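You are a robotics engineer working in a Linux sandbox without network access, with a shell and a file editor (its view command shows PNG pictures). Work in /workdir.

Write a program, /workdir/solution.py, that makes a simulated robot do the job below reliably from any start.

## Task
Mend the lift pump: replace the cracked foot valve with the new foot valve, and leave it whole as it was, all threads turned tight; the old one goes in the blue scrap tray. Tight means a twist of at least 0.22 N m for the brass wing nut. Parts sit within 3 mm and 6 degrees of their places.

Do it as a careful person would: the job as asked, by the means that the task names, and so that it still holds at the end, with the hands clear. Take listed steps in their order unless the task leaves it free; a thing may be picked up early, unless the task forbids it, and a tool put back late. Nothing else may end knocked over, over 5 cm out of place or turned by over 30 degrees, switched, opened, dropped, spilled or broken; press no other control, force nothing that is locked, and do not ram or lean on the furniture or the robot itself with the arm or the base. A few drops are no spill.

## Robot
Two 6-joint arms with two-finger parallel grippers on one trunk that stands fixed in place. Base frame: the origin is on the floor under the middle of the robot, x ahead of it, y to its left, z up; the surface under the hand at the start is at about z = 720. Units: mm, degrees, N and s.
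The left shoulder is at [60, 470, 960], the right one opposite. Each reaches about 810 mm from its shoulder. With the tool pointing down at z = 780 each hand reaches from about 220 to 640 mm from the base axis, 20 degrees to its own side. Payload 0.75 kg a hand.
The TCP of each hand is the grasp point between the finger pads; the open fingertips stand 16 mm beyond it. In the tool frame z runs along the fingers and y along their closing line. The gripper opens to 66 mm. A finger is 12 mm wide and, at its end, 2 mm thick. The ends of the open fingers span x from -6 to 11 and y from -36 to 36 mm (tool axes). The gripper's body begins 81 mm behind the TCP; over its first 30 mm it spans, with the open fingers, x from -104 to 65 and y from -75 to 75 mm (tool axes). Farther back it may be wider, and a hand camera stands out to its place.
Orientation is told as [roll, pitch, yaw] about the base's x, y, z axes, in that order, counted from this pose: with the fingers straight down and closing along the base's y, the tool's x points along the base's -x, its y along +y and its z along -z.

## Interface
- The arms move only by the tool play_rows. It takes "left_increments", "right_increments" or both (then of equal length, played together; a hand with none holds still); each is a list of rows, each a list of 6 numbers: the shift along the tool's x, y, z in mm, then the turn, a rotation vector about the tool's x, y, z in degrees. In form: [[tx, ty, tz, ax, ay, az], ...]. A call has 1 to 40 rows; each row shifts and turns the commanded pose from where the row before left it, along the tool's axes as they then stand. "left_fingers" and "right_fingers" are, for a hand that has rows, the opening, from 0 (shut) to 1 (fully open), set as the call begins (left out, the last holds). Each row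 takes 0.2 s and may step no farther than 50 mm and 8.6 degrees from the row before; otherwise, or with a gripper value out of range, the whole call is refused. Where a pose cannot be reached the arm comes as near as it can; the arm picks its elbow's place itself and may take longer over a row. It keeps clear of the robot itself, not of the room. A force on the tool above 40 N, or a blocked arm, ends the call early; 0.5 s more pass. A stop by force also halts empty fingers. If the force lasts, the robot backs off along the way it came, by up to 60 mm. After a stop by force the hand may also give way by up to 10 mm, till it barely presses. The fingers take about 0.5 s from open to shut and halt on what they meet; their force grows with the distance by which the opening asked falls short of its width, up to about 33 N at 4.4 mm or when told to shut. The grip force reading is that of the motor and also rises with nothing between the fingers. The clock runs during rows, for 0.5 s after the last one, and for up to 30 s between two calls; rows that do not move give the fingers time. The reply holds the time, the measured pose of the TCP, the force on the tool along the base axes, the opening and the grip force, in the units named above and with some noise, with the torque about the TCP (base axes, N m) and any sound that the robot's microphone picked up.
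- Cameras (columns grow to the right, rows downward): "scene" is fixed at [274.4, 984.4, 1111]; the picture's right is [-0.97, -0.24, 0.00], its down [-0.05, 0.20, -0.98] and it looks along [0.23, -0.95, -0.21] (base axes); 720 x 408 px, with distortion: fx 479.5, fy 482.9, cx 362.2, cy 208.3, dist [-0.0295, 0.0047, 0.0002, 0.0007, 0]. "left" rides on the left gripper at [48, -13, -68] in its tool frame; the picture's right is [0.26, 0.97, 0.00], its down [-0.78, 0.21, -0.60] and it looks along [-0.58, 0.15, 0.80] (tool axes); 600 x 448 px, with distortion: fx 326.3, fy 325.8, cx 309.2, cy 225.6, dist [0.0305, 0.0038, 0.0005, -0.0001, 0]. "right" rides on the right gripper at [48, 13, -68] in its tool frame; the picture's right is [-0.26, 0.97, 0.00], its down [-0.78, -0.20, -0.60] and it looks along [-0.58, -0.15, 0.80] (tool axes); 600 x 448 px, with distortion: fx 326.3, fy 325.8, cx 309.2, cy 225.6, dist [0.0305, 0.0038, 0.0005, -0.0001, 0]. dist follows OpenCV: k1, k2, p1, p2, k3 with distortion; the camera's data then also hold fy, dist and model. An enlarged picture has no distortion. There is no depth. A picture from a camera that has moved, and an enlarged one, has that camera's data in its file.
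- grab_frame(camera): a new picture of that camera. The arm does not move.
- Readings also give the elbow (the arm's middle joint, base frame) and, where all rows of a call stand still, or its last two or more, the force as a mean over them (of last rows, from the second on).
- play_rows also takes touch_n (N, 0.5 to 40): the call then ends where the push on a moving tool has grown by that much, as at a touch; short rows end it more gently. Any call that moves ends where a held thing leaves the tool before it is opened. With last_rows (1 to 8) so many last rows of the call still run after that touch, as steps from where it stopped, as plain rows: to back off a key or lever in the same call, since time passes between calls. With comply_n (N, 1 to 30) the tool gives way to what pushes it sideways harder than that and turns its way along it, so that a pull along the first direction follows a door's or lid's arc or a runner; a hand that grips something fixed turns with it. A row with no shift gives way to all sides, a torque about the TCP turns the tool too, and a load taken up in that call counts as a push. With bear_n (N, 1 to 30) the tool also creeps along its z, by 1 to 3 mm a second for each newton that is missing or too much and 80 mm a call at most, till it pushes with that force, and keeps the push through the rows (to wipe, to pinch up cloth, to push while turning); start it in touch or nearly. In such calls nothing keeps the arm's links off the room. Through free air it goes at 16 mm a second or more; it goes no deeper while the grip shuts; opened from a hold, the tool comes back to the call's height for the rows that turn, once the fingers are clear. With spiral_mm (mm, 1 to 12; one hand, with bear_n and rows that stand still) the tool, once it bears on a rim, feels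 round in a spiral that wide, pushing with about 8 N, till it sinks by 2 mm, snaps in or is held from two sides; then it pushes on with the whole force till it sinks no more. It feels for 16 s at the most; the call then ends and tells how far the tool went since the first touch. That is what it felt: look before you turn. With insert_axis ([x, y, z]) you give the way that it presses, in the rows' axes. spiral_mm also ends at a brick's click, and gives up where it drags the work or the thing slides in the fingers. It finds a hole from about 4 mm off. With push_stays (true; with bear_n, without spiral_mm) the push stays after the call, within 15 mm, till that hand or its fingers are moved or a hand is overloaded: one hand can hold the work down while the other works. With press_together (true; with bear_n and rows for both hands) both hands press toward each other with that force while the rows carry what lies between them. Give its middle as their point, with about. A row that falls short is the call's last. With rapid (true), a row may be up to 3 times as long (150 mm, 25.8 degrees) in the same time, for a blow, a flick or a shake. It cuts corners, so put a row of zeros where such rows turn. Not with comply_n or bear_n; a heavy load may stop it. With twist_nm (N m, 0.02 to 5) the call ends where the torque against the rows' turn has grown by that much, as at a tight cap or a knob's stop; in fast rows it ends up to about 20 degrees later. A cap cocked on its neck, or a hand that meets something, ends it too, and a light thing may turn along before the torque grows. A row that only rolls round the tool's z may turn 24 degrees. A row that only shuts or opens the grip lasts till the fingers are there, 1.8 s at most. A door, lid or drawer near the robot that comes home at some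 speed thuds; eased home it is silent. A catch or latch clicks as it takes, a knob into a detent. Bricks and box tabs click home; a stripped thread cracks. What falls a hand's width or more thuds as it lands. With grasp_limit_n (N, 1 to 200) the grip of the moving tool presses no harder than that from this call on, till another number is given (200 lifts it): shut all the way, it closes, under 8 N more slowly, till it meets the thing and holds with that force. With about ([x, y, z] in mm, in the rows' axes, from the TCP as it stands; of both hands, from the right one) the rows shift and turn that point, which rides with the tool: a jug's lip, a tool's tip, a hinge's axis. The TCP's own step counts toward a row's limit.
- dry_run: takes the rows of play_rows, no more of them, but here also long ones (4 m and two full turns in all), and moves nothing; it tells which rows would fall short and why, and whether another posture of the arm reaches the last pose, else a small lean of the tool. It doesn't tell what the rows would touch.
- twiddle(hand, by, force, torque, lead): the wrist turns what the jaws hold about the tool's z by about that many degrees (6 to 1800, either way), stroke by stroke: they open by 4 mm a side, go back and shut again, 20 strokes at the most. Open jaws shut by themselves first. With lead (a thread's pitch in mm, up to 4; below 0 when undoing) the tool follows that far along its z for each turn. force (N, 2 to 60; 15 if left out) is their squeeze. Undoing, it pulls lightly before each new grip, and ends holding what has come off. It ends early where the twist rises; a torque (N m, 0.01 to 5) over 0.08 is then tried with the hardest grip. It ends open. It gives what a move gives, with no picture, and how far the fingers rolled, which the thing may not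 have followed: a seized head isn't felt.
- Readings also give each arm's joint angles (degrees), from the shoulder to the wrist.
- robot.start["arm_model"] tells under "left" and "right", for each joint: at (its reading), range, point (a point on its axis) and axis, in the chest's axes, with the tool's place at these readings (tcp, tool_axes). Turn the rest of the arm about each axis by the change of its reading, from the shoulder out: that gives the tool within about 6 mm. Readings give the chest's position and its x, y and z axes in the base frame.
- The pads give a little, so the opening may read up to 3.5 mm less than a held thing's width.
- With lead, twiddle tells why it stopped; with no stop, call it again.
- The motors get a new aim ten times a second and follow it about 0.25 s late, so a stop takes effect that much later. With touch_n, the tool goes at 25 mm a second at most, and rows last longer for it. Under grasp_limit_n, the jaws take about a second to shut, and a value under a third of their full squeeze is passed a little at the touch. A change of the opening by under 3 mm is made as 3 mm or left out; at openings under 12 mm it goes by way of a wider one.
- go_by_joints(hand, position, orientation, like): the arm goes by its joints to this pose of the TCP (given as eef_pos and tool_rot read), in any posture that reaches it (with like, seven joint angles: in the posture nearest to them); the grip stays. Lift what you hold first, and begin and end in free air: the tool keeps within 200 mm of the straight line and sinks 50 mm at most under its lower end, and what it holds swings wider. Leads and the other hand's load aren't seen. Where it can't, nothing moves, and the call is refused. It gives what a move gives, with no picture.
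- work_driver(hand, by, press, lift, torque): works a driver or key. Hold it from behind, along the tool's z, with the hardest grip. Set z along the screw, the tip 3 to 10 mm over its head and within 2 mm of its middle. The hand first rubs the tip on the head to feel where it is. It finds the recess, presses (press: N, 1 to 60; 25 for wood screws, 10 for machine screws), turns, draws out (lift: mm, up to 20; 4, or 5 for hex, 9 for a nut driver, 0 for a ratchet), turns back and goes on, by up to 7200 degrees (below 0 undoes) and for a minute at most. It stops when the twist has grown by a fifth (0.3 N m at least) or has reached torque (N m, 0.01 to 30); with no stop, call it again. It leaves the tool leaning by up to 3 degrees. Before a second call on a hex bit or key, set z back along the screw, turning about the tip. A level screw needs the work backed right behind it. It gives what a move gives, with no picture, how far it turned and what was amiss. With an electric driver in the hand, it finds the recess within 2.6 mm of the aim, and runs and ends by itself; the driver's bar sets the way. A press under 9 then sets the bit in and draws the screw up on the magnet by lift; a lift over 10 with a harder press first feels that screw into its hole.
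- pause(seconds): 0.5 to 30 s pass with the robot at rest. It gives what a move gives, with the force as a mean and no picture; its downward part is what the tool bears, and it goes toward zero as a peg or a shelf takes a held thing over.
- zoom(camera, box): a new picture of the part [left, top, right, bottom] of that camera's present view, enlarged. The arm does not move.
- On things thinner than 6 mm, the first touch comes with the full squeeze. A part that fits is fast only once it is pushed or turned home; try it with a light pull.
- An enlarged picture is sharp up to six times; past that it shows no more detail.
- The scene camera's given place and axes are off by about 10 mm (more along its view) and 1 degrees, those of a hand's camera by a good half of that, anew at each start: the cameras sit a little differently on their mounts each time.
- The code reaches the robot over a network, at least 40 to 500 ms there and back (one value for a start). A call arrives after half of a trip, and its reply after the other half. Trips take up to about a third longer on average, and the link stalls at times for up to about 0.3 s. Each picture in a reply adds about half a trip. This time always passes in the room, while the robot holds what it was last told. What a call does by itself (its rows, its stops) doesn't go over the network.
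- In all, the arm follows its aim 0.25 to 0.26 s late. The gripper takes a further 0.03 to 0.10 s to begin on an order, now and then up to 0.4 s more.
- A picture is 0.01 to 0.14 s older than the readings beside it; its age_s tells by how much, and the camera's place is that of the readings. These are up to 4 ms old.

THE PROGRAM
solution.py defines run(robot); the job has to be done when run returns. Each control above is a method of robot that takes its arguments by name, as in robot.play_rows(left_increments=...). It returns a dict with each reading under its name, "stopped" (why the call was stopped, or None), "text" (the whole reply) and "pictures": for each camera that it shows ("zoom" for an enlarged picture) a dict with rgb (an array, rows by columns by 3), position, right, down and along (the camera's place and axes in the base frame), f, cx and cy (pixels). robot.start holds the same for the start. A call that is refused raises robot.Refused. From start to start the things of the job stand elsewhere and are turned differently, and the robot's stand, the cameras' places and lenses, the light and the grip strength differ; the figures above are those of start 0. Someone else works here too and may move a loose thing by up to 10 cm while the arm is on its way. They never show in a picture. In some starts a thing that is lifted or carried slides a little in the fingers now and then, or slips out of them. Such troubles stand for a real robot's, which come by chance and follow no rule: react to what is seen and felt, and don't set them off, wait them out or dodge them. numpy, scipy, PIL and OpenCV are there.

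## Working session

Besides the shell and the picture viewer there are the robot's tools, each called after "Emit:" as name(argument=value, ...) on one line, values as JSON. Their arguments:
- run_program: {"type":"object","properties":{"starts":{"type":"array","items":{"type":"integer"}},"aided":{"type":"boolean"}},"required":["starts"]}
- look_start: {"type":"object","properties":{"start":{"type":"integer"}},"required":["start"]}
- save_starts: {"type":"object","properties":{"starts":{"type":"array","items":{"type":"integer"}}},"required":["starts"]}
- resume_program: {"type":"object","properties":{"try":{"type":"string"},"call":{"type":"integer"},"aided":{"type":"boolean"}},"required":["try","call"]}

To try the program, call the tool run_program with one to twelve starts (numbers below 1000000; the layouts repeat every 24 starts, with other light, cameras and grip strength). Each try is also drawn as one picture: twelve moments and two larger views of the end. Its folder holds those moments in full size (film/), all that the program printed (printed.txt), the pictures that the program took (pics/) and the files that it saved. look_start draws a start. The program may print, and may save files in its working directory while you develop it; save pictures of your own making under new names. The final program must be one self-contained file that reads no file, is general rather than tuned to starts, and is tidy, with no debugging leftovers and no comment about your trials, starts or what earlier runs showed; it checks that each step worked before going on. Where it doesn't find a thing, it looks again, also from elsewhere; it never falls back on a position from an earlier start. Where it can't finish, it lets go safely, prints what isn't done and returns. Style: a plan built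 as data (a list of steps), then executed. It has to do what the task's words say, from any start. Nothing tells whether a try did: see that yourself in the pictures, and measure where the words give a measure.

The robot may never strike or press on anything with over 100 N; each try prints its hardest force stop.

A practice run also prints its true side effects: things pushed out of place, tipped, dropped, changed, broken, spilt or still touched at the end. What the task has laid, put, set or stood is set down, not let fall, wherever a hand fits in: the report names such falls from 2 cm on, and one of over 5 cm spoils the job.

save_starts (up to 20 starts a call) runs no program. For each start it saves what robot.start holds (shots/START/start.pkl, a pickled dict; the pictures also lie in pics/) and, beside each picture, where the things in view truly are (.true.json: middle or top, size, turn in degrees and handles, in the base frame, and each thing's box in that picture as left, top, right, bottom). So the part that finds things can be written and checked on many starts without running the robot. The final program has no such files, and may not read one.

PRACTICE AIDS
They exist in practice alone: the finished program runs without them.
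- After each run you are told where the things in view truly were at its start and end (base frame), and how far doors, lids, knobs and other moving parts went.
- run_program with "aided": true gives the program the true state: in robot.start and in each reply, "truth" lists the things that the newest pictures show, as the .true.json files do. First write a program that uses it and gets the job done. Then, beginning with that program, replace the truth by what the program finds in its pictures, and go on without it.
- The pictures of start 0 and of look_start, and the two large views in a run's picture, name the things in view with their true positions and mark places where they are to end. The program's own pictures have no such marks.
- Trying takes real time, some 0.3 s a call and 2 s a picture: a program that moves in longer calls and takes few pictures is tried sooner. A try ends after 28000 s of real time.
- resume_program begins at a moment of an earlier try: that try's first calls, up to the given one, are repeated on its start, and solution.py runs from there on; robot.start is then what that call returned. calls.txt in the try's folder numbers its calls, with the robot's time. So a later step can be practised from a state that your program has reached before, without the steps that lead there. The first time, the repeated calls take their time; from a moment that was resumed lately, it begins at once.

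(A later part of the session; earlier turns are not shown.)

```bash
cd /workdir && cat src/d_*.py src/e_*.py
```

```text
# ---------------------------------------------------------------- finding things in a picture

def dots(r, z, paint, weight, n=8):
    return [(*point, paint, weight / n) for point in ring(r, z, n=n)]


# Where, about a thing's axis, its paints should (+) and should not (-) show, however it is turned.
MARKS = {
    "pump": [*(d for z in (50, 80, 110, 140) for d in dots(12, z, GREEN, 0.25, 4)), *dots(6, 197, RED, 0.6, 4),
             *dots(56, 20, WOOD, 0.7, 12), *dots(130, 90, GREEN, -0.7), *dots(130, 0, WOOD, -0.4)],
    "barrel": [*dots(20, 112, GREEN, 0.6), *dots(10, 50, GREEN, 0.4), *dots(90, 112, GREEN, -1)],
    "new valve": [*dots(4, 20, BRASS, 0.5), *dots(16, 10, LEATHER, 0.7), *dots(16, 10, WOOD, -0.3),
                  *dots(42, 4, LEATHER, -1, 12), *dots(42, 4, WOOD, 0.7, 12)],
    "old valve": [*dots(4, 20, GREEN, 0.5), *dots(16, 10, DARK, 0.7), *dots(42, 4, DARK, -1, 12)],
    "nut": [*dots(6, 9, BRASS, 1), *dots(22, 4, LEATHER, -0.6, 12), *dots(22, 4, WOOD, 0.5, 12), *dots(34, 9, BRASS, -1, 12)],
    "knob": [*dots(8, 22, RED, 1), *dots(38, 22, RED, -1, 12)],
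    "tray": [*dots(20, 15, BLUE, 0.4), *dots(42, 15, BLUE, 0.6), *dots(100, 15, BLUE, -1, 12)],
}

# How a loose part can rest: the headings worth trying when it stands, and its tilts and spins when it has fallen.
HEADINGS = {"barrel": range(0, 360, 30), "valve": [0], "nut": range(0, 180, 30), "knob": [0], "tray": range(0, 180, 30)}
FALLS = {"knob": [(73, 0), (90, 0), (180, 0)], "valve": [(133, 0), (180, 0)],
         "nut": [(44, 90), (90, 19), (90, -19), (121, 0), (180, 0)]}


def kind_of(name):
    return name.split()[-1]


def middle_of(name, T):
    return apply(T, (0, 0, BOUNDS[name].middle[2]))


def resting(name, T, place):
    """A part's pose, shifted so that its middle is over a place and its lowest point is at that height."""
    return shifted(T, np.subtract(place, (*middle_of(name, T)[:2], apply(T, SKINS[name])[:, 2].min())))


def rests(name, place):
    """Poses that a part may have at a place."""
    kind = kind_of(name)
    turns = [upright(0, 0, 0, heading) @ pose(turn=(0, tilt, 0)) @ upright(0, 0, 0, spin)
             for tilt, spin in [(0, 0), *FALLS.get(kind, ())]
             for heading in (range(0, 360, 36) if tilt % 180 else HEADINGS[kind])]
    return [resting(name, T, place) for T in turns]


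def stands(T):
    return tilt_of(T) < 25


def spots(view, camera, marks, middle, reach, step, shown=1.0):
    """The three places on the table, best first, where the colours of the shown pixels suit the marks."""
    run = np.arange(-reach, reach + 1, step)
    x, y = np.meshgrid(middle[0] + run, middle[1] + run)
    seen = apply(inv(camera), np.stack([x, y, 0 * x], -1))
    score, maps = np.zeros(x.shape, np.float32), view.maps * shown
    for *offset, paint, weight in marks:
        pixels = view.project(seen + np.array(offset) @ camera[:3, :3]).clip(-9, 2000)
        score += weight * sample(maps[paint], pixels) * view.inside(pixels, 0)
    score = cv2.GaussianBlur(score, (0, 0), 1.0)
    peaks = np.argwhere((score >= cv2.dilate(score, np.ones((9, 9)))) & (score > 0.2))
    return [(x[i, j], y[i, j]) for i, j in sorted(peaks, key=lambda p: -score[p[0], p[1]])[:3]]


def narrowing(view, distance, error):
    """How far, round by round, to seek edges that are at first off by about this many mm."""
    first = float(np.clip(error * view.focal[0] / distance, 4, 40))
    return [*np.geomspace(first, 2.5, 2 + int(np.log(first / 2.5) / 0.4)), 2]


def find_mount(views, nominal):
    """Where the camera sits on the hand, and how surely, from the fingers' outline at several openings."""
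    mount, root = nominal, np.diag([5, 5, 9, 0.45, 0.45, 0.45])
    starts = [np.array([x, 0, z, 0, 0, 0]) for x in (0, -1.3, 1.3) for z in (0, -1.2, 1.2)]
    for view, opening in views:
        def place(x):
            return finger_bodies(mount @ nudge(root @ x), opening)

        fit = max((Fit(view, place, 2, x, narrowing(view, 80, 9)) for x in starts), key=lambda f: f.count()[1])
        if fit.share() > 0.6:
            mount, root, starts = mount @ nudge(root @ fit.x), root @ np.linalg.cholesky(fit.cov), starts[:1]
    return (mount, root @ root.T) if len(starts) == 1 else None


WHOLE_PUMP = ["base", "barrel", "head", "knob"]


def find_pump(view, camera, doubt, middle, reach, yaws):
    """The best fit of the whole pump to a picture whose camera is off by about `doubt`, or None."""
    best, spread = None, np.r_[doubt, 15, 15, 15]
    for x0, y0 in spots(view, camera, MARKS["pump"], middle, reach, 6):
        reaches = narrowing(view, norm(camera[:3, 3] - (x0, y0, 80)), 24)
        for yaw in yaws:
            def pump(x, start=upright(x0, y0, 0, yaw)):
                return start @ upright(*(x * spread)[6:8], 0, x[8] * spread[8])

            def place(x):
                T = inv(camera @ nudge(x[:6] * spread[:6])) @ pump(x)
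                return [(SHAPES[name], T @ SEATS[name]) for name in WHOLE_PUMP]

            fit = Fit(view, place, len(WHOLE_PUMP), np.zeros(9), reaches)
            fit.pump, fit.camera = pump(fit.x), camera @ nudge(fit.x[:6] * spread[:6])
            if fit.count()[1] > 50 and (best is None or fit.share() > best.share()):
                best = fit
        if best and best.share() > 0.6:
            break
    return best if best and best.share() > 0.45 else None


# ---------------------------------------------------------------- the arm

class Trouble(Exception):
    """Something did not work."""


class Slip(Trouble):
    """A part has left the fingers."""


class Cramped(Trouble):
    """The hand has no room for its usual grasp."""


class Chain:
    """The arm's six joints as the robot describes them; the last counts to the left, seen from over the tool."""
    USED = [0, 1, 3, 4, 5, 6]

    def __init__(self, start, hand):
        model, chest = start["arm_model"][hand], np.array(start["chest position"], float)
        self.tool = pose(model["tcp"] + chest, Rot.from_matrix(np.array(model["tool_axes"]).T).as_rotvec(degrees=True))
        self.points, self.axes = np.array(model["point"])[self.USED] + chest, np.array(model["axis"])[self.USED]
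        self.signs = np.r_[np.ones(5), -np.sign(self.axes[5] @ self.tool[:3, 2])]
        self.zero, self.ranges = np.array(model["at"])[self.USED] * self.signs, np.array(model["range"])[self.USED]
        self.points[5], self.axes[5] = self.tool[:3, 3], -self.tool[:3, 2]
        self.axes /= norm(self.axes)[:, None]

    def forward(self, q):
        """The tool's pose and how it moves with each joint, per degree."""
        T, points, axes = np.eye(4), [], []
        turns = Rot.from_rotvec(self.axes * (q - self.zero)[:, None], degrees=True).as_matrix()
        for point, axis, R in zip(self.points, self.axes, turns):
            points.append(apply(T, point))
            axes.append(T[:3, :3] @ axis)
            joint = np.eye(4)
            joint[:3, :3], joint[:3, 3] = R, point - R @ point
            T = T @ joint
        T = T @ self.tool
        return T, np.vstack([np.radians(np.cross(axes, T[:3, 3] - points)).T, np.transpose(axes)])

    def spare(self, q):
        """How many degrees the joints keep from their ends, and the wrist from being straight."""
        return min((q - self.ranges[:, 0]).min(), (self.ranges[:, 1] - q).min(), q[4] * np.cos(np.radians(q[3])) - 8)

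    def inverse(self, goal, q):
        for _ in range(20):
            T, J = self.forward(q)
            step = np.linalg.solve(J.T @ J + 1e-4 * np.eye(6), J.T @ gap(T, goal))
            q = q + step / max(1.0, np.abs(step).max() / 20)
            if np.abs(step).max() < 1e-2:
                break
        return q


class Calibration:
    """A Kalman filter for where the hand and its camera truly are, given the joint readings."""
    STAND, ZEROS, SAG, MOUNT, LOCAL = slice(0, 6), slice(6, 11), slice(11, 14), slice(14, 20), slice(20, 26)
    LOCAL_SPREAD = np.array([0.6, 0.6, 0.6, 0.2, 0.2, 0.2])

    def __init__(self, chain, origin, mount, mount_cov):
        self.chain, self.stand0, self.mount0 = chain, inv(origin), mount
        self.x = np.zeros(26)
        self.cov = np.diag(np.r_[25, 25, 4, 0.3, 0.3, 6, 1, 1.5, 2.5, 2.5, 2.5, 0.4, 0.4, 0.4,
                                 np.zeros(6), self.LOCAL_SPREAD] ** 2)
        self.cov[self.MOUNT, self.MOUNT] = mount_cov
        self.last_q = None

    def stand(self, x=None):
        """The robot's base frame in the world."""
        return nudge((self.x if x is None else x)[self.STAND]) @ self.stand0

    def mount(self, x=None):
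        """The camera on the hand."""
        return self.mount0 @ nudge((self.x if x is None else x)[self.MOUNT])

    def tool(self, q, x=None):
        x = self.x if x is None else x
        lever = self.chain.forward(q)[1][2, [1, 2, 4]] / 8
        bent = q + np.r_[0, x[self.ZEROS]]
        bent[[1, 2, 4]] += x[self.SAG] * lever
        return self.stand(x) @ self.chain.forward(bent)[0] @ nudge(x[self.LOCAL])

    def camera(self, q, x=None):
        return self.tool(q, x) @ self.mount(x)

    def joints(self, goal, q):
        """The readings at which the tool will truly be at the goal."""
        for _ in range(3):
            q = self.chain.inverse(self.chain.forward(q)[0] @ inv(self.tool(q)) @ goal, q)
        return q

    def expect(self, q):
        """The camera's pose at these readings, and a root of its covariance."""
        kept = 0.0 if self.last_q is None else np.exp(-0.05 - np.abs(q - self.last_q).max() / 25)
        fade = np.r_[np.ones(20), np.full(6, kept)]
        self.x, self.cov, self.last_q = self.x * fade, self.cov * np.outer(fade, fade), q
        self.cov[self.LOCAL, self.LOCAL] += np.diag(self.LOCAL_SPREAD ** 2) * (1 - kept ** 2)
        camera = self.camera(q)
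        self.slopes = np.array([six(inv(camera) @ self.camera(q, self.x + d)) for d in np.eye(26) * 1e-3]).T * 1e3
        self.root = np.linalg.cholesky(self.slopes @ self.cov @ self.slopes.T)
        return camera, self.root

    def learn(self, x, cov):
        """Takes in what a picture said of the pose last expected, in units of that root."""
        gain = self.cov @ np.linalg.solve(self.root, self.slopes).T
        self.x = self.x + gain @ x
        self.cov = self.cov - gain @ (np.eye(6) - cov) @ gain.T


class Arm:
    """Moves one arm to true poses.

    Each joint is a spring that sticks within a band. Its aim is the wanted reading, plus its droop, plus the
    band in the way it goes, plus the stretch that makes the tool push up or down with the wanted force.
    """
    BAND = np.array([0.33, 0.72, 0.5, 0.12, 0.2, 0.3])
    DROOP = np.array([0.0, -0.75, 0.4, 0.0, -0.45, 0.0])
    STIFFNESS = np.array([43.0, 265.0, 227.0, 20.0, 37.0, 22.0])  # N m a radian
    WRIST, REACH, ROLL = np.array([0.0, 0.0, -200.0]), 592.0, 171.0

    def __init__(self, robot, hand):
        self.robot, self.hand = robot, hand
        self.chain = Chain(robot.start, hand)
        self.heard = []
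        self.read(robot.start)
        self.aim, self.droop, self.way, self.load = self.q.copy(), self.DROOP.copy(), np.zeros(6), 0.0
        self.given_mount = inv(self.chain.forward(self.q)[0]) @ View(robot.start["pictures"][hand]).given
        self.calibration = Calibration(self.chain, upright(0, 0, TABLE_Z), self.given_mount, np.eye(6))

    def read(self, reply):
        self.reply = reply
        self.heard += re.findall(r"heard: (.*)", reply["text"])
        T = np.eye(4)
        T[:3, :3] = Rot.from_euler("xyz", self.reading("tool_rot"), degrees=True).as_matrix()
        T = shifted(T @ DOWN, self.reading("eef_pos"))
        q = self.reading("joint angles")[Chain.USED] * self.chain.signs
        there, J = self.chain.forward(q)
        weight = np.array([0.5, 0.5, 0.5, 0.7, 0.7, 0.7])
        self.q = q + np.linalg.lstsq(np.vstack([J * weight[:, None], np.eye(6)]),
                                     np.r_[gap(there, T) * weight, np.zeros(6)], rcond=None)[0]

    def reading(self, name):
        return np.array(self.reply[f"{self.hand}_{name}"], float)

    @property
    def opening(self):
        return float(self.reading("grip_width"))

    @property
    def tool(self):
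        return self.calibration.tool(self.q)

    @property
    def shoulder(self):
        return apply(self.calibration.stand(), self.chain.points[1])

    def picture(self):
        """A new view of the hand's camera, and the joint readings that go with it."""
        view = View(self.robot.grab_frame(camera=self.hand)["pictures"][self.hand])
        return view, self.chain.inverse(view.given @ inv(self.given_mount), self.q)

    def stretch(self, goal):
        return norm(apply(goal, self.WRIST) - self.shoulder)

    def azimuth(self, point):
        to = np.asarray(point)[:2] - self.shoulder[:2]
        return np.degrees(np.arctan2(to[1], to[0]))

    def roll_at(self, goal):
        """About what the last joint reads at a pose."""
        bias = self.calibration.x[Calibration.ZEROS][-1]
        return wrap(yaw_of(goal) - self.azimuth(apply(goal, self.WRIST)) - bias)

    def can_take(self, goal):
        """Whether the joints keep well clear of their ends at a pose."""
        return self.chain.spare(self.calibration.joints(goal, np.r_[self.q[:3], 0, 80, self.roll_at(goal)])) > 10

    def within_reach(self, goal):
        """The pose, leant outward about the fingertips by as much as the arm needs to reach it."""
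        pivot = upright(*apply(goal, TIP), self.azimuth(goal[:3, 3]))
        for _ in range(30):
            excess = self.stretch(goal) - self.REACH
            if excess < 0.02:
                return goal
            goal = pivot @ pose(turn=(0, -min(excess / 3.8, 3), 0)) @ inv(pivot) @ goal
            if lean_of(goal) > 60:
                break
        raise Trouble("a place is out of reach")

    def play(self, aims, opening=None, **options):
        """Plays rows through these joint aims. Gives why it stopped, if it did."""
        if opening is not None:
            options[f"{self.hand}_fingers"] = float(np.clip(opening / FULL_OPENING, 0, 1))
        last, steps = self.aim, []
        for aim in aims:
            whole = six(inv(self.chain.forward(last)[0]) @ self.chain.forward(aim)[0])
            only_roll = np.abs(aim - last)[:5].max() < 1e-9
            rows = abs(aim - last)[5] / 23 if only_roll else max(norm(whole[:3]) / 45, norm(whole[3:]) / 8)
            steps += list(np.linspace(last, aim, max(1, int(np.ceil(rows))) + 1)[1:])
            last = aim
        poses = [self.chain.forward(q)[0] for q in [self.aim] + steps]
        rows = [np.round(six(inv(a) @ b), 5).tolist() for a, b in zip(poses, poses[1:])]
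        for first in range(0, len(rows), 40):
            self.read(self.robot.play_rows(**{f"{self.hand}_increments": rows[first:first + 40]}, **options))
            self.aim = steps[min(first + 40, len(steps)) - 1]
            if self.reply["stopped"]:
                self.aim, self.way = self.q.copy(), np.zeros(6)
                if "left the tool" in self.reply["stopped"]:
                    raise Slip("a part slipped out of the fingers")
                return self.reply["stopped"]
        return None

    def line(self, start, goal, speed):
        """Poses a row apart on the straight way between two; between far different leans the tool comes upright."""
        shift, swings = goal[:3, 3] - start[:3, 3], (swing_of(start), swing_of(goal))
        level = [pose(turn=-swing) @ T for swing, T in zip(swings, (start, goal))]
        spin = wrap(yaw_of(level[1]) - yaw_of(level[0]))
        spin += 360 * np.round((self.roll_at(level[1]) - self.roll_at(level[0]) - spin) / 360)
        change = norm(swings[1] - swings[0])
        dip = ramp(change, 20, 40)
        n = int(np.ceil(max(norm(shift) / (speed * 0.2), abs(spin) / 7.5, change * (1 + dip) / 3, 1e-3) * 1.3))
        t = np.arange(1, n + 1) / n
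        for s in t - 0.3 * np.sin(2 * np.pi * t) / (2 * np.pi):
            swing = (swings[0] * (1 - s) + swings[1] * s) * (1 - dip * np.sin(np.pi * s))
            between = pose(turn=swing) @ upright(0, 0, 0, spin * s) @ level[0]
            between[:3, 3] = start[:3, 3] + shift * s
            yield self.within_reach(between)

    def path(self, goals, speed):
        """Joint readings along straight lines through the goals."""
        path = [self.q]
        for start, goal in zip([self.tool, *goals], goals):
            for between in self.line(start, goal, speed):
                path.append(self.calibration.joints(between, path[-1]))
        if min(map(self.chain.spare, path[1:])) < min(self.chain.spare(self.q), 0) - 1:
            raise Trouble("the joints cannot go that way")
        return path[1:]

    def offset(self, q, lift=0.0):
        """What to add to the readings q to hold them against the droop, the load and this further force."""
        return self.droop + (self.load + lift) * self.chain.forward(q)[1][2] * 3.283 / self.STIFFNESS

    def follow(self, path, opening=None, learn=0.0, **options):
        """Plays a path of readings. In free air it may learn how far the joints hang back."""
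        aims, anchor, run = [], self.q.copy(), np.zeros(6)
        for before, q, after in zip([self.q] + path, path, path[1:] + path[-1:]):
            going = np.abs(after - anchor) > 0.1
            way = np.where(going, np.sign(after - anchor), self.way)
            anchor, run = np.where(going, q, anchor), np.where(way == self.way, run, 0) + np.abs(q - before)
            self.way = way
            aims.append(q + self.offset(q) + way * self.BAND)
        stopped = self.play(aims + aims[-1:], opening, **options)
        if not stopped:
            self.droop += learn * (run > 0.5) * (path[-1] - self.q)
        return stopped

    def move(self, *goals, speed=150.0, opening=None):
        """Goes through the goals in free air."""
        stopped = self.follow(self.path(goals, speed), opening, learn=0.5)
        if stopped:
            raise Trouble(f"the arm was stopped: {stopped}")
        if norm(self.tool[:3, 3] - self.within_reach(goals[-1])[:3, 3]) > 15:
            raise Trouble("the arm did not get to where it was sent")

    def feel(self, *goals, speed=30.0):
        """Goes through the goals as far as what it touches lets it."""
        return self.follow(self.path(goals, speed))

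    def settle(self, goal, within=0.7, tries=3):
        """Comes down on a goal in free air, all joints running, till the readings agree with it."""
        for _ in range(tries):
            off = gap(self.tool, goal)
            if norm(off[:2]) < within and abs(off[2]) < 2 and norm(off[3:]) < 0.8:
                return
            q = self.calibration.joints(goal, self.q)
            back = self.calibration.joints(self.within_reach(raised(goal, 15)), q) - q
            back = np.where(back < -0.05, -1, 1) * np.maximum(np.abs(back), 0.8)
            start = [self.q + (q + back - self.q) * s for s in (0.5, 1)]
            stopped = self.follow(start + [q + back * s for s in (1, 0.85, 0.6, 0.35, 0.15, 0.04, 0)], learn=0.85)
            if stopped:
                raise Trouble(f"the arm was stopped: {stopped}")

    def touch_up(self, goal):
        """Makes good what the joints' friction has left of a way to a goal, but presses on nothing hard."""
        for _ in range(8):
            off = apply(goal, TIP) - apply(self.tool, TIP)
            if norm(off[:2]) < 1.6 and abs(off[2]) < 1.8:
                return
            J = self.calibration.stand()[:3, :3] @ self.chain.forward(self.q)[1][:3]
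            strain, most = J @ (self.aim - self.q - self.offset(self.q)), 1.5 * np.abs(J) @ self.BAND + 2
            slack = (strain * off < 0) & (np.abs(off) > 1.5)
            step = np.clip(strain * ~slack + off, -most, most) - strain
            if norm(step) < 0.7 or self.play([self.aim + np.linalg.pinv(J) @ step] * 2):
                return

    def rub(self, radius):
        """Goes round in a widening spiral and comes back to the middle."""
        tool, turns = self.tool, np.arange(1, 25) / 8
        reach = radius * np.minimum(0.25 + turns / 2.5, (3 - turns) * 2).clip(0, 1)
        goals = [shifted(tool, (r * np.cos(a), r * np.sin(a), 0)) for r, a in zip(reach, 2 * np.pi * turns)]
        self.follow([self.calibration.joints(goal, self.q) for goal in goals])

    def bear(self, lift, rows=3, over=None):
        """Pulls up (or, below zero, pushes down) with this force from where the tool stands, or plumb over a pose."""
        q = self.q if over is None else self.calibration.joints(raised(over, self.tool[2, 3] - over[2, 3]), self.q)
        push = self.chain.forward(q)[1][2]
        self.way = np.where(np.abs(push) > 1.5, np.sign(lift * push), 0.0)
        aim = q + self.offset(q, lift) + self.way * self.BAND
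        return self.play([*np.linspace(self.aim, aim, rows + 1)[1:], aim])

    def seek(self, force):
        """Has the robot feel round for the hole under the held part. The stop at the end makes the aim known again."""
        down = -self.chain.forward(self.aim)[0][2, :3]
        if not self.play([self.aim] * 2, bear_n=force, spiral_mm=4, insert_axis=down.tolist()):
            deeper = self.chain.inverse(raised(self.chain.forward(self.aim)[0], -30), self.aim)
            self.play([*np.linspace(self.aim, deeper, 21)[1:]], touch_n=1.5)

    def relax(self):
        self.bear(0.0, 1)

    def roll(self, angle, step=23.0, **options):
        """Turns the last joint alone; above zero is to the left, seen from above."""
        n, self.way[5] = int(np.ceil(abs(angle) / step)), np.sign(angle)
        return self.play([self.aim + np.eye(6)[5] * angle * k / n for k in range(1, n + 1)], **options)

    def grip(self, opening, **options):
        self.play([self.aim] * 3, opening, **options)
        return self.opening
```

```bash
cd /workdir && cat src/f_*.py
```

```text
# ---------------------------------------------------------------- knowing where things are

# How far a part may be from where it is thought to be: along and about x, y and z.
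SEATED = np.array([0.7, 0.7, 0.4, 0.3, 0.3, 2.0])
SHIFTED = np.array([1.5, 1.5, 3.0, 1.0, 1.0, 5.0])
ON_ROD = np.array([0.3, 0.3, 0.5, 0.3, 0.3, 12.0])
SLIDING = np.array([0.7, 0.7, 5.0, 0.3, 0.3, 0.0])
ON_TABLE = np.array([10.0, 10.0, 0.0, 0.0, 0.0, 10.0])
FALLEN = np.array([10.0, 10.0, 0.5, 2.5, 2.5, 18.0])
RIDING = np.array([0.4, 0.4, 0.3, 0.3, 0.3, 3.0])
HANGING = np.array([0.7, 0.7, 3.0, 1.5, 0.5, 2.0])
IN_HAND = np.array([2.0, 0.8, 2.0, 1.0, 2.5, 4.0])  # in the tool's axes, at the fingertips
HAND = "hand"

# The hand keeps out from behind the pump, where the leaflet leans, and off the robot's own stand.
BEHIND_PUMP = np.array([(0.55 * z, y, z) for z in range(0, 340, 14) for y in range(-350, 351, 14)])
OWN_STAND = np.array([(x, y, z) for y in range(-640, 641, 16)
                      for x, z in ((185, 790), (185, 815), (185, 840), (160, 840), (140, 840), (140, 880), (140, 920))])


class Bench:
    """Where each part is thought to be: in the world, in the hand, or riding on another part."""

    def __init__(self, arm):
        self.arm, self.carriers = arm, {}
        self.places = {name: seat for name, seat in SEATS.items() if name != "new valve"}

    def where(self, name, places=None, tool=None):
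        T, carrier = (places or self.places)[name], self.carriers.get(name)
        if carrier == HAND:
            return (self.arm.tool if tool is None else tool) @ T
        return T if carrier is None else self.where(carrier, places, tool) @ T

    def put(self, name, T, carrier=None):
        """Notes that a part has this pose in the world and from now on moves with the carrier."""
        frame = self.arm.tool if carrier == HAND else self.where(carrier) if carrier else np.eye(4)
        self.places[name], self.carriers[name] = inv(frame) @ T, carrier

    def riders(self, carrier):
        direct = [name for name, its in self.carriers.items() if its == carrier]
        return direct + [name for rider in direct for name in self.riders(rider)]

    def with_head(self, name, spread):
        """What is loose when a part is: the head has some play on the barrel that carries it."""
        return {name: spread, **({"head": RIDING} if self.carriers.get("head") == name else {})}

    def fit(self, shot, loose, guess, error, eye=None):
        """Fits the camera and the loose parts, each free by its six spreads, to a picture."""
        view, q = shot
        calibration = self.arm.calibration
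        camera, root, mount = calibration.camera(q), calibration.root, calibration.mount()
        known = {**self.places, **guess}
        traced = list(dict.fromkeys([*loose, *(rider for name in loose for rider in self.riders(name)), "base"]))
        names = traced + [name for name in known if name not in traced]
        spreads = np.array([FALLEN if spread is ON_TABLE and not stands(known[name]) else spread
                            for name, spread in loose.items()]).reshape(-1, 6)
        pivots = [TIP if loose[name] is IN_HAND else known[name][:3, 3] for name in loose]
        fingers = finger_bodies(mount, self.arm.opening)

        def places(x):
            moves = np.zeros(spreads.shape)
            moves[spreads > 0] = x[6:] * spreads[spreads > 0]
            return {**known, **{name: pose(pivot + move[:3], move[3:]) @ shifted(known[name], -pivot)
                                for name, move, pivot in zip(loose, moves, pivots)}}

        def bodies(x):
            there, moved = camera @ nudge(root @ x[:6]), places(x)
            tool, from_world = there @ inv(mount), inv(there)
            return [(SHAPES[name], from_world @ self.where(name, moved, tool)) for name in names] + fingers

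        x = np.zeros(6 + np.count_nonzero(spreads))
        if eye is not None:
            x[:6] = np.linalg.solve(root, six(inv(camera) @ eye))
        reaches = narrowing(view, norm(apply(bodies(x)[0][1], BOUNDS[names[0]].middle)), error)
        fit = Fit(view, bodies, len(traced), x, reaches)
        fit.names, fit.places, fit.guess = traced, places(fit.x), guess
        fit.own = {name: [traced.index(part) for part in (name, *self.riders(name))] for name in traced}
        return fit

    def look(self, loose, error=4.0, guesses=({},), shot=None, eye=None):
        """Takes in what a picture shows of the loose parts. Gives the names of those that it shows.

        Of several guesses at the first part the best is taken; the first wins if it is good or nearly as good.
        """
        shot = shot or self.arm.picture()
        calibration, fits = self.arm.calibration, []
        calibration.expect(shot[1])
        for guess in guesses:
            seats = {name: SEATS[name] for name in loose if loose[name] is SEATED}
            fits.append(self.fit(shot, loose, {**seats, **guess}, error, eye))
            own = fits[0].own[fits[0].names[0]]
            if fits[0].share(own) > 0.8:
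                break
        fit = max(fits, key=lambda f: f.merit(own) + 3 * (f is fits[0]))
        seen = [name for name in loose if fit.shows(fit.own[name])]
        if len(seen) < len(loose):
            guess = {name: T for name, T in fit.guess.items() if name in seen}
            fit = self.fit(shot, {name: loose[name] for name in seen}, guess, error, eye)
        if not fit.shows():
            return []
        mount = calibration.mount()
        calibration.learn(fit.x[:6], fit.cov[:6, :6])
        for name in seen:
            in_hand = self.carriers.get(name) == HAND
            self.places[name] = (calibration.mount() @ inv(mount) if in_hand else np.eye(4)) @ fit.places[name]
        return seen + ["base"] * fit.shows(fit.own["base"])

    def over_tray(self, point):
        return "tray" in self.places and np.all(np.abs(apply(inv(self.where("tray")), point)[:2]) < TRAY)

    def unexplained(self, name, shot):
        """Which pixels show neither the fingers nor a known thing that could be taken for this part."""
        (view, q), calibration = shot, self.arm.calibration
        from_world = inv(calibration.camera(q))
        bodies = [(SHAPES[other], from_world @ self.where(other)) for other in self.places
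                  if other != name and other not in self.riders(name)]
        grid = np.stack(np.meshgrid(*(np.arange(1.5, n, 4) for n in view.size)), -1)
        paint = cast(bodies + finger_bodies(calibration.mount(), self.arm.opening), view.rays(grid.reshape(-1, 2)))[1]
        grounds = [NONE, WOOD, PAPER, BLUE, *{GREEN} - {hull.paint for hull in SHAPES[name]}]
        free = np.isin(paint, grounds).reshape(grid.shape[:2]).astype(np.float32)
        return cv2.resize(cv2.erode(free, np.ones((3, 3))), view.rgb.shape[1::-1])

    def hints(self, name, shot, middle, reach):
        """Where on the table, the tray, the plate or the head, within reach of the middle, a part's colours show."""
        camera, marks, places = self.arm.calibration.camera(shot[1]), MARKS.get(name) or MARKS[kind_of(name)], []
        shelves = [(upright(0, 0, PLATE_TOP), PLATE)]
        if kind_of(name) in ("nut", "knob"):
            shelves.append((raised(self.where("head"), HEAD_TOP), HEAD))
        for x, y in spots(shot[0], camera, marks, middle, reach, 3, self.unexplained(name, shot)):
            low = np.array([x, y, 0.0])
            if (np.abs(low[:2]) - PLATE).max() > 0:
                places.append(low + (0, 0, TRAY_FLOOR * (name != "tray" and self.over_tray(low))))
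            for shelf, half in shelves:
                high = low + (camera[:3, 3] - low) * shelf[2, 3] / camera[2, 3]
                if (np.abs(apply(inv(shelf), high)[:2]) - half).max() < 5:
                    places.append(high)
        return places

    def spot(self, name, shot, places, guesses=()):
        """Tries a loose part in these poses, and in all that it may have at each of the places."""
        error, loose = 4 + BOUNDS[name].radius / 4, self.with_head(name, ON_TABLE)
        return any(name in self.look(loose, error, [{name: T} for T in (*guesses, *rests(name, place))], shot)
                   for place in places)

    def obstacles(self, but=()):
        """Points on all that stands about, but for these parts and what the hand carries."""
        skipped = {*but, *self.riders(HAND), *(rider for name in but for rider in self.riders(name))}
        farthest = max(self.where(name)[0, 3] for name in self.places if name not in self.riders(HAND))
        return np.vstack([BEHIND_PUMP + (max(80, farthest + 35), 0, 0), apply(self.arm.calibration.stand(), OWN_STAND),
                          *(apply(self.where(name), SKINS[name]) for name in self.places if name not in skipped)])

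    def room(self, tool, opening, points, cargo=()):
        """How near the hand at a pose, and the cargo in it, comes to the points."""
        local = apply(inv(tool), points[norm(points - tool[:3, 3]) < 280])
        beside = np.c_[local[:, 0], np.abs(local[:, 1]) - opening / 2, local[:, 2]]
        body = HANDS[self.arm.hand]
        lowest = min(apply(tool, hull.points)[:, 2].min() for hull in body)
        return min(lowest, *(hull.distance(local) for hull in body), *(hull.distance(beside) for hull in FINGERS[1]),
                   *(BOUNDS[name].distance(apply(inv(self.where(name, tool=np.eye(4))), local)) for name in cargo))

    def is_narrow(self, tool, opening):
        return self.room(tool, opening, self.obstacles(), self.riders(HAND)) < 11

    def travel(self, goal, opening=None):
        """Goes up as little as needed, across, and down to the goal."""
        arm, points, cargo = self.arm, self.obstacles(), self.riders(HAND)
        start, widest = arm.tool, max(arm.opening, opening or 0)
        for height in max(start[2, 3], goal[2, 3]) + np.arange(0, 330, 15):
            up, over = raised(start, height - start[2, 3]), raised(goal, height - goal[2, 3])
            if all(self.room(T, widest, points, cargo) > 12 for T in arm.line(up, over, 100)):
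                break
        else:
            raise Trouble("the hand finds no free way")
        if height > start[2, 3] and self.is_narrow(start, arm.opening):
            arm.move(up, speed=70)
            up = arm.tool
        if height > goal[2, 3] and self.is_narrow(goal, opening or arm.opening):
            arm.move(up, over, opening=opening)
            arm.settle(arm.within_reach(over), 1.0)
            arm.move(goal, speed=60)
        else:
            arm.move(up, over, goal, opening=opening)
```

```bash
cd /workdir && cat src/g_*.py
```

```text
# ---------------------------------------------------------------- handling parts

class Grip(NamedTuple):
    tips: float  # height of the fingertips over the part's underside
    forward: float  # where the part's axis lies on the x of an upright tool
    width: float
    opening: float
    approach: float  # how far over the grip the fingers are clear of the part
    weight: float = 0.0
    yaws: tuple = tuple(range(0, 360, 15))


GRIPS = {
    "knob": Grip(18, 3, 34.5, 60, 24),
    "plunger": Grip(119, 3, 9, 34, 17),
    "nut": Grip(5, 0, 17.3, 49, 22, yaws=(90, 270)),
    "barrel": Grip(85, 2, 55, FULL_OPENING, 34, 5.5, (90, 270)),
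    "valve": Grip(13, 3, 20.5, 33, 16, yaws=tuple(range(0, 360, 5))),
}
# For a part that lies anyhow: the height on its axis at which it is widest, and how far off the fingers are clear of it.
WAISTS = {"knob": (25, 36), "nut": (17, 28), "valve": (2, 44)}
SEARCH_PLACES = np.array([(-170, 40), (-110, -260), (-110, 230), (-230, -120), (20, 170), (20, -170)])
LEANS = (0, -6, -12, -16, -20, -24, -28)


def hand_at(x, y, tips, yaw, lean=0.0, forward=0.0):
    """The tool's pose with its fingertips at this height, leant about their closing line."""
    return upright(x, y, tips, yaw) @ pose(turn=(0, lean, 0)) @ DOWN @ pose((-forward, 0, -TIP[2]))


def grasp_of(name, yaw, lean):
    """The tool's pose in a part's own frame."""
    grip = GRIPS[kind_of(name)]
    return hand_at(0, 0, grip.tips, yaw, lean, 3 if lean else grip.forward)


def swivelled(T, turn):
    """A pose in the hand, turned about the fingertips."""
    return pose(TIP, turn) @ shifted(T, -TIP)


def any_way_round(T):
    return [T @ upright(0, 0, 0, yaw) for yaw in range(0, 360, 5)]


class Handler:
    """Finds, takes, carries and places parts."""

    def __init__(self, arm):
        self.arm, self.bench, self.grip = arm, Bench(arm), GRIPS["knob"]

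    @property
    def held(self):
        return next(iter(self.bench.riders(HAND)), None)

    def grips(self):
        """Whether the fingers are as far apart as the part between them is wide."""
        return abs(self.arm.opening - self.grip.width) < 4

    def is_loose(self, name):
        """Whether a part is neither on the pump nor in the hand."""
        return name not in SEATS or name != self.held and norm(gap(self.bench.where(name), SEATS[name])[:2]) > 12

    def in_seat(self, name, within=2.5):
        return norm(gap(self.bench.where(name), SEATS[name])[:3]) < within and name not in self.bench.riders(HAND)

    def anchors(self):
        """The pump's parts that are in their seats; they help to tell where the camera is."""
        return {name: SEATED for name in ("head", "barrel") if self.in_seat(name, 6)}

    # ---- seeing

    def watch(self, point, tips, yaws=range(0, 360, 30)):
        """Takes a picture of a point on the table from this height."""
        points = self.bench.obstacles()
        views = [hand_at(point[0], point[1], tips, yaw, forward=-back) for yaw in yaws for back in (55, 120)]
        best = max(views, key=lambda T: self.ease(T, self.arm.opening, points, self.bench.riders(HAND), 0.1))
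        self.bench.travel(best, None if self.held else FULL_OPENING)
        return self.arm.picture()

    def find(self, name):
        """Seeks a loose part: where it was last, wherever its colours show, and all over the space by the pump."""
        ahead, visited = list(SEARCH_PLACES), []
        if name in self.bench.places:
            last = self.bench.where(name)[:2, 3]
            ahead = [last, *sorted(ahead, key=lambda place: norm(place - last))]
        ahead *= 2
        while ahead and len(visited) < 18:
            place = ahead.pop(0)
            again = any(norm(place - other) < 30 for other in visited)
            visited.append(place)
            try:
                shot = self.watch(place, 260, (-90, 90)) if again else self.watch(place, 170)
            except Slip:
                raise
            except Trouble:
                continue
            hints = [hint for hint in self.bench.hints(name, shot, place, 330) if hint[0] < 170]
            if self.bench.spot(name, shot, hints):
                return
            ahead = [hint[:2] for hint in hints[:1] if all(norm(hint[:2] - other) > 40 for other in visited)] + ahead
        raise Trouble(f"the {name} is nowhere to be seen")

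    def sight(self, name):
        """Looks for a part at or near its known place."""
        bench, shot = self.bench, self.arm.picture()
        there = bench.where(name)
        if self.is_loose(name):
            place = (*middle_of(name, there)[:2], apply(there, SKINS[name])[:, 2].min())
            return bench.spot(name, shot, [place], [there]) or bench.spot(name, shot, bench.hints(name, shot, place, 130))
        if kind_of(name) == "nut":
            on_rod = upright(*SEATS[name][:2, 3], there[2, 3], yaw_of(there))
            guesses = [{name: on_rod @ upright(0, 0, 0, yaw)} for yaw in (0, -25, 25, -55, 55, 90)]
            return name in bench.look({name: ON_ROD, **self.anchors()}, 3, guesses, shot)
        anchors = {other: SEATED for other in self.anchors() if other not in (name, *bench.riders(name))}
        if name in ("plunger", "knob"):
            heights = [there[2, 3] - SEATS[name][2, 3], *np.linspace(0, PLUNGER_STROKE, 7)]
            return name in bench.look({name: SLIDING, **anchors}, 4, [{name: raised(SEATS[name], h)} for h in heights], shot)
        return name in bench.look({name: SEATED if self.in_seat(name, 6) else SHIFTED, **anchors}, shot=shot)

    def locate(self, name):
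        if not self.sight(name):
            self.find(name)

    def check_hold(self, others=None):
        """Measures how the held part sits in the fingers."""
        bench, name = self.bench, self.held
        loose = {**bench.with_head(name, IN_HAND), **(others or {})}
        swung = [{name: swivelled(bench.places[name], (0, angle, 0)) @ upright(0, 0, 0, spin)}
                 for spin in ((0, -22, 22) if kind_of(name) == "nut" else [0]) for angle in (0, -12, 12, -24, 24)]
        if not (self.grips() and (name in bench.look(loose, 4) or name in bench.look(loose, 8, swung))):
            raise Trouble(f"the {name} is not in the fingers as it should be")

    # ---- choosing

    def ease(self, tool, opening, points, cargo=(), strain=3.0):
        """How well the hand fits at a pose: its room in mm, less for a long reach or a far turn of the wrist."""
        arm, roll = self.arm, self.arm.roll_at(tool)
        return (min(self.bench.room(tool, opening, points, cargo), 22) - strain * max(0, arm.stretch(tool) - arm.REACH + 2)
                - 3 * max(0, abs(roll) - 160) - 0.01 * abs(roll) - 0.015 * abs(roll - arm.q[5]))

    def upright_grasp(self, name, destinations=(), rise=30.0):
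        """The most upright grasp that has room, and reach to rise this far, here and at one of the destinations."""
        grip, points, there = GRIPS[kind_of(name)], self.bench.obstacles([name]), self.bench.where(name)

        def ease(tool):
            return min(self.ease(raised(tool, height), grip.opening, points) for height in (0, rise))

        rated = []
        for lean in LEANS:
            grasps = sorted((grasp_of(name, yaw, lean) for yaw in grip.yaws), key=lambda G: -ease(there @ G))
            for G in grasps[:1 if len(grip.yaws) > 2 else 2]:
                both = min(ease(there @ G), max(max(ease(T @ G) for T in destinations or [there]), -4))
                rated.append((min(both, 8) + 0.02 * both - 0.12 * abs(lean), ease(there @ G), G))
            if max(entry[0] for entry in rated) > 5:
                break
        _, room, grasp = max(rated, key=lambda entry: entry[0])
        if room < (1 if self.is_loose(name) and kind_of(name) in WAISTS else -6):
            raise Cramped(f"the hand has no room at the {name}")
        return grip, grasp

    def most_promising(self, rated, what):
        """Of (rating, tool pose, thing), the thing with the best rating whose pose the joints can take."""
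        for rating, tool, thing in sorted(rated, key=lambda entry: -entry[0]):
            if rating > -25 and self.arm.can_take(tool) and self.arm.can_take(raised(tool, 40)):
                return thing
        raise Trouble(f"the hand has no room to {what}")

    def rough_grasp(self, name):
        """Any grasp that has room; best, on a fallen part, is one across its axis and leant the way it has fallen."""
        (waist, approach), points, there = WAISTS[kind_of(name)], self.bench.obstacles([name]), self.bench.where(name)
        body, tilt, rated = apply(there, SKINS[name]), tilt_of(there), []
        heading = np.degrees(np.arctan2(there[1, 2], there[0, 2])) if 25 < tilt < 155 else yaw_of(there)
        for turn in range(0, 360, 30):
            across = not stands(there) and (turn % 180 == 0 or tilt > 155 and kind_of(name) != "nut")
            point = apply(there, (0, 0, waist)) if across else middle_of(name, there)
            for lean in range(-42, 43, 7):
                tool = hand_at(*point, heading + turn, lean, 3) @ pose((0, 0, 8))
                tool = raised(tool, max(0, body[:, 2].min() - 1 - apply(tool, FINGERS[1][0].points)[:, 2].min()))
                local = apply(inv(tool), body)
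                opening = min(FULL_OPENING, 2 * np.abs(local[np.abs(local[:, 0] - 3) < 14, 1]).max() + 16)
                ease = min(self.ease(tool @ pose((0, 0, -back)), opening, points) for back in (0, approach + 25))
                gain = -50 - abs(lean) / 4 if not across else abs(lean) if tilt > 155 else lean * np.cos(np.radians(turn))
                rating = min(3 * ease, 12 + 0.1 * ease) + 0.2 * min(gain, max(tilt - 55, 0))
                rated.append((rating, tool, (Grip(waist, 3, np.nan, opening, approach), inv(there) @ tool)))
        return self.most_promising(rated, f"take the {name}")

    def most_upright(self, name, place):
        """The most nearly upright pose in which the hand can bring the held part to a place."""
        points, rated = self.bench.obstacles(), []
        for yaw in range(0, 360, 20):
            for lean in range(-48, 49, 6):
                T = resting(name, hand_at(0, 0, 0, yaw, lean) @ self.bench.places[name], place)
                tool = self.tool_for(name, T)
                next_grasp = hand_at(*place[:2], 15, yaw, -0.8 * lean)
                ease = min(self.ease(G, self.grip.opening, points) for G in (tool, tool if stands(T) else next_grasp))
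                rated.append((min(3 * ease, 15 + 0.1 * ease) - 0.15 * tilt_of(T) - 0.02 * abs(lean), tool, T))
        return self.most_promising(rated, f"stand the {name} up")

    def free_place(self, name, margin=0.0):
        """A place on the table near the pump that leaves the hand room, both there and at all other things."""
        arm, bench, tall = self.arm, self.bench, name == "barrel"
        points = np.vstack([apply(bench.where(other), SKINS[other])[::3] for other in bench.places
                            if other not in bench.riders(HAND)])
        need, rated = np.where(points[:, 2] > 70, 105, 55) + 50 * tall + margin, []
        for x, y in ((x, y) for x in range(-260, 1, 20) for y in range(-260, 301, 20)):
            ahead = apply(inv(arm.calibration.stand()), (x, y, 0))[0]
            stretch = arm.stretch(hand_at(x, y, 100 + 100 * tall, 0))
            spare = min((norm(points[:, :2] - (x, y)) - need).min(), ahead - 310 - margin,
                        arm.REACH - 25 - margin - stretch, stretch - 290)
            rated.append((min(spare, 15) * 4 - 0.5 * np.hypot(x, y), x, y))
        return np.array([*max(rated)[1:], 0.0])

    def tool_for(self, name, T):
        """The tool's pose that gives the held part, or one that rides on it, this pose."""
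        return T @ inv(self.bench.where(name, tool=np.eye(4)))

    def easiest(self, name, poses, strain=3.0):
        points = self.bench.obstacles()
        return max(poses, key=lambda T: self.ease(self.tool_for(name, T), self.grip.opening, points, strain=strain))

    # ---- taking

    def adjust(self, goal, within, name):
        """Moves the hand a short way to a goal over a part, as exactly as the room about it allows."""
        arm, bench = self.arm, self.bench
        goal = arm.within_reach(goal)
        if bench.room(raised(goal, 15), arm.opening, bench.obstacles([name]), bench.riders(HAND)) > 11:
            return arm.settle(goal, within)
        for _ in range(3):
            off = gap(arm.tool, goal)
            if norm(off[:2]) > max(within, 1.2) or abs(off[2]) > 2:
                arm.move(goal, speed=40)

    def close_in(self, name, choose):
        """Brings the open fingers round a part, looking twice on the way. `choose` gives the grip and the grasp."""
        arm, bench = self.arm, self.bench
        stood = stands(bench.where(name))

        def hover(height):
            tool = bench.where(name) @ grasp
            return raised(tool, height) if grip in GRIPS.values() or not self.is_loose(name) else tool @ pose((0, 0, -height))

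        def is_still_there(within):
            before = hover(0)
            self.locate(name)
            if stands(bench.where(name)) != stood:
                raise Trouble(f"the {name} does not lie as it seemed to")
            off = gap(before, hover(0))
            return norm(off[:3]) < within and norm(off[3:]) < 20 and norm(gap(arm.tool, before)[:3]) < grip.approach + 45

        for _ in range(6):
            grip, grasp = choose()
            self.grip = grip
            bench.travel(hover(grip.approach + 25), grip.opening)
            if is_still_there(20):
                self.adjust(hover(grip.approach), 1.5, name)
                if is_still_there(5):
                    self.adjust(hover(grip.approach), 1.2, name)
                    arm.feel(hover(0), speed=40)
                    return arm.touch_up(hover(0))
        raise Trouble(f"the hand could not be lined up with the {name}")

    def shut_on(self, name):
        self.arm.grip(0)
        if not self.grips():
            raise Trouble(f"the fingers missed the {name}")

    def hold(self, name):
        """Notes that the part is in the hand, midway between the fingers, which square it if it is nearly so."""
        self.bench.put(name, self.bench.where(name), HAND)
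        T = self.bench.places[name]
        if abs(T[1, 2]) < 0.4:
            T = swivelled(T, np.degrees(np.cross(T[:3, 2], T[:3, 2] * (1, 0, 1))))
        self.bench.places[name] = shifted(T, (0, -middle_of(name, T)[1], 0))
        self.arm.load = self.grip.weight

    def reach_for(self, name, destinations=(), rise=30.0):
        """Shuts the fingers on a part that stands upright."""
        self.close_in(name, lambda: self.upright_grasp(name, destinations, rise))
        self.shut_on(name)

    def is_handy(self, name):
        """Whether a part stands upright where the hand has room for it."""
        try:
            return stands(self.bench.where(name)) and bool(self.upright_grasp(name))
        except Cramped:
            return False

    def make_handy(self, name):
        """Brings a loose part into the open and stands it up: it is taken leaning one way and set down leaning the other."""
        for _ in range(7):
            if kind_of(name) not in WAISTS or not self.is_loose(name) or self.is_handy(name):
                return
            self.close_in(name, lambda: self.rough_grasp(name))
            if 3 < self.arm.grip(0) < self.grip.opening - 4:
                self.hold(name)
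                self.arm.move(raised(self.arm.tool, 35), speed=60)
                self.lay_aside()
            else:
                self.back_off()
            self.locate(name)
        raise Trouble(f"the {name} could not be stood up in the open")

    def pick_up(self, name, destinations=(), rise=30.0):
        """Lifts a part, unless it is in the hand already."""
        if self.held != name:
            self.make_handy(name)
            self.reach_for(name, destinations, rise)
            self.hold(name)
            self.arm.move(raised(self.arm.tool, 28), speed=60)
        self.check_hold()

    # ---- placing

    def back_off(self):
        """Opens the fingers and draws them up clear of the part. Empty ones, which could jam, open afterward."""
        arm = self.arm
        arm.load = 0.0
        arm.relax()
        if arm.opening > 3 and arm.grip(self.grip.opening) < self.grip.opening - 4:
            arm.grip(arm.opening - 3)
        arm.move(raised(arm.tool, self.grip.approach + 12), speed=60)
        if arm.opening < self.grip.opening - 4:
            arm.grip(self.grip.opening)

    def set_down(self, name, place, by_sight=True):
        """Lowers the held part till it rests in this pose, and lets it go."""
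        arm, bench = self.arm, self.bench
        floor = apply(place, SKINS[name])[:, 2].min()
        bench.travel(self.tool_for(name, raised(place, 36)))
        if by_sight:
            self.check_hold()
        arm.move(self.tool_for(name, raised(place, 10)), speed=60)
        sunk = raised(arm.tool, floor - 5 - apply(bench.where(name), SKINS[name])[:, 2].min())
        arm.load = 0.0
        arm.feel(sunk)
        there = bench.where(name)
        turn = upright(0, 0, 0, yaw_of(there)) if stands(place) else there
        bench.put(name, resting(name, turn, (*middle_of(name, there)[:2], floor)))
        self.back_off()

    def park(self, name):
        """Sees to it that a part which is off the pump stands on the table."""
        if self.held == name:
            self.set_down(name, self.easiest(name, any_way_round(pose(self.free_place(name)))))
        self.locate(name)
        self.make_handy(name)

    def line_up(self, name, T, within, others=None):
        """Brings the held part to a pose in free air, by sight."""
        for _ in range(4):
            self.check_hold(others)
            off = gap(self.bench.where(name), T)
            if norm(off[:2]) < within and abs(off[2]) < 2.5 and norm(off[3:]) < 1.5:
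                return
            self.adjust(self.tool_for(name, T), within * 0.7, name)

    def insert(self, name, seat, force, within):
        """Lowers the held part to its seat, feeling round where it stays on a rim. Tells whether it is in."""
        arm, bench = self.arm, self.bench
        arm.feel(raised(arm.tool, seat[2, 3] - bench.where(name)[2, 3]), speed=20)
        arm.bear(-force - arm.load)
        if bench.where(name)[2, 3] > seat[2, 3] + within:
            arm.seek(force)
            arm.bear(-force - arm.load)
        self.check_hold(self.anchors())
        off = gap(bench.where(name), seat)
        return abs(off[2]) < within and norm(off[:2]) < 3.5

    def lay_aside(self):
        """Sets the held part down at a free place, as nearly upright as the hand can."""
        name = self.held
        self.set_down(name, self.most_upright(name, self.free_place(name, 45)), by_sight=False)

    def recover(self, trouble, afresh):
        """Gets the hand clear after a trouble, and finds a part that has left the fingers.

        A part that is still held is kept, unless the step is to begin afresh or the hold has changed.
        """
        arm, bench, name = self.arm, self.bench, self.held
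        if name is None:
            return self.back_off()
        if arm.opening > 3 and not isinstance(trouble, Slip):
            arm.feel(raised(arm.tool, 15))
            if self.grips() and not afresh:
                return
            self.lay_aside()
        else:
            there = bench.where(name)
            seated = norm(gap(there, SEATS[name])[:2]) < 12
            height = THREAD_TOP if kind_of(name) == "nut" else SEATS[name][2, 3]
            bench.put(name, upright(*there[:2, 3], height if seated else 0, yaw_of(there)))
            self.back_off()
        self.locate(name)
```

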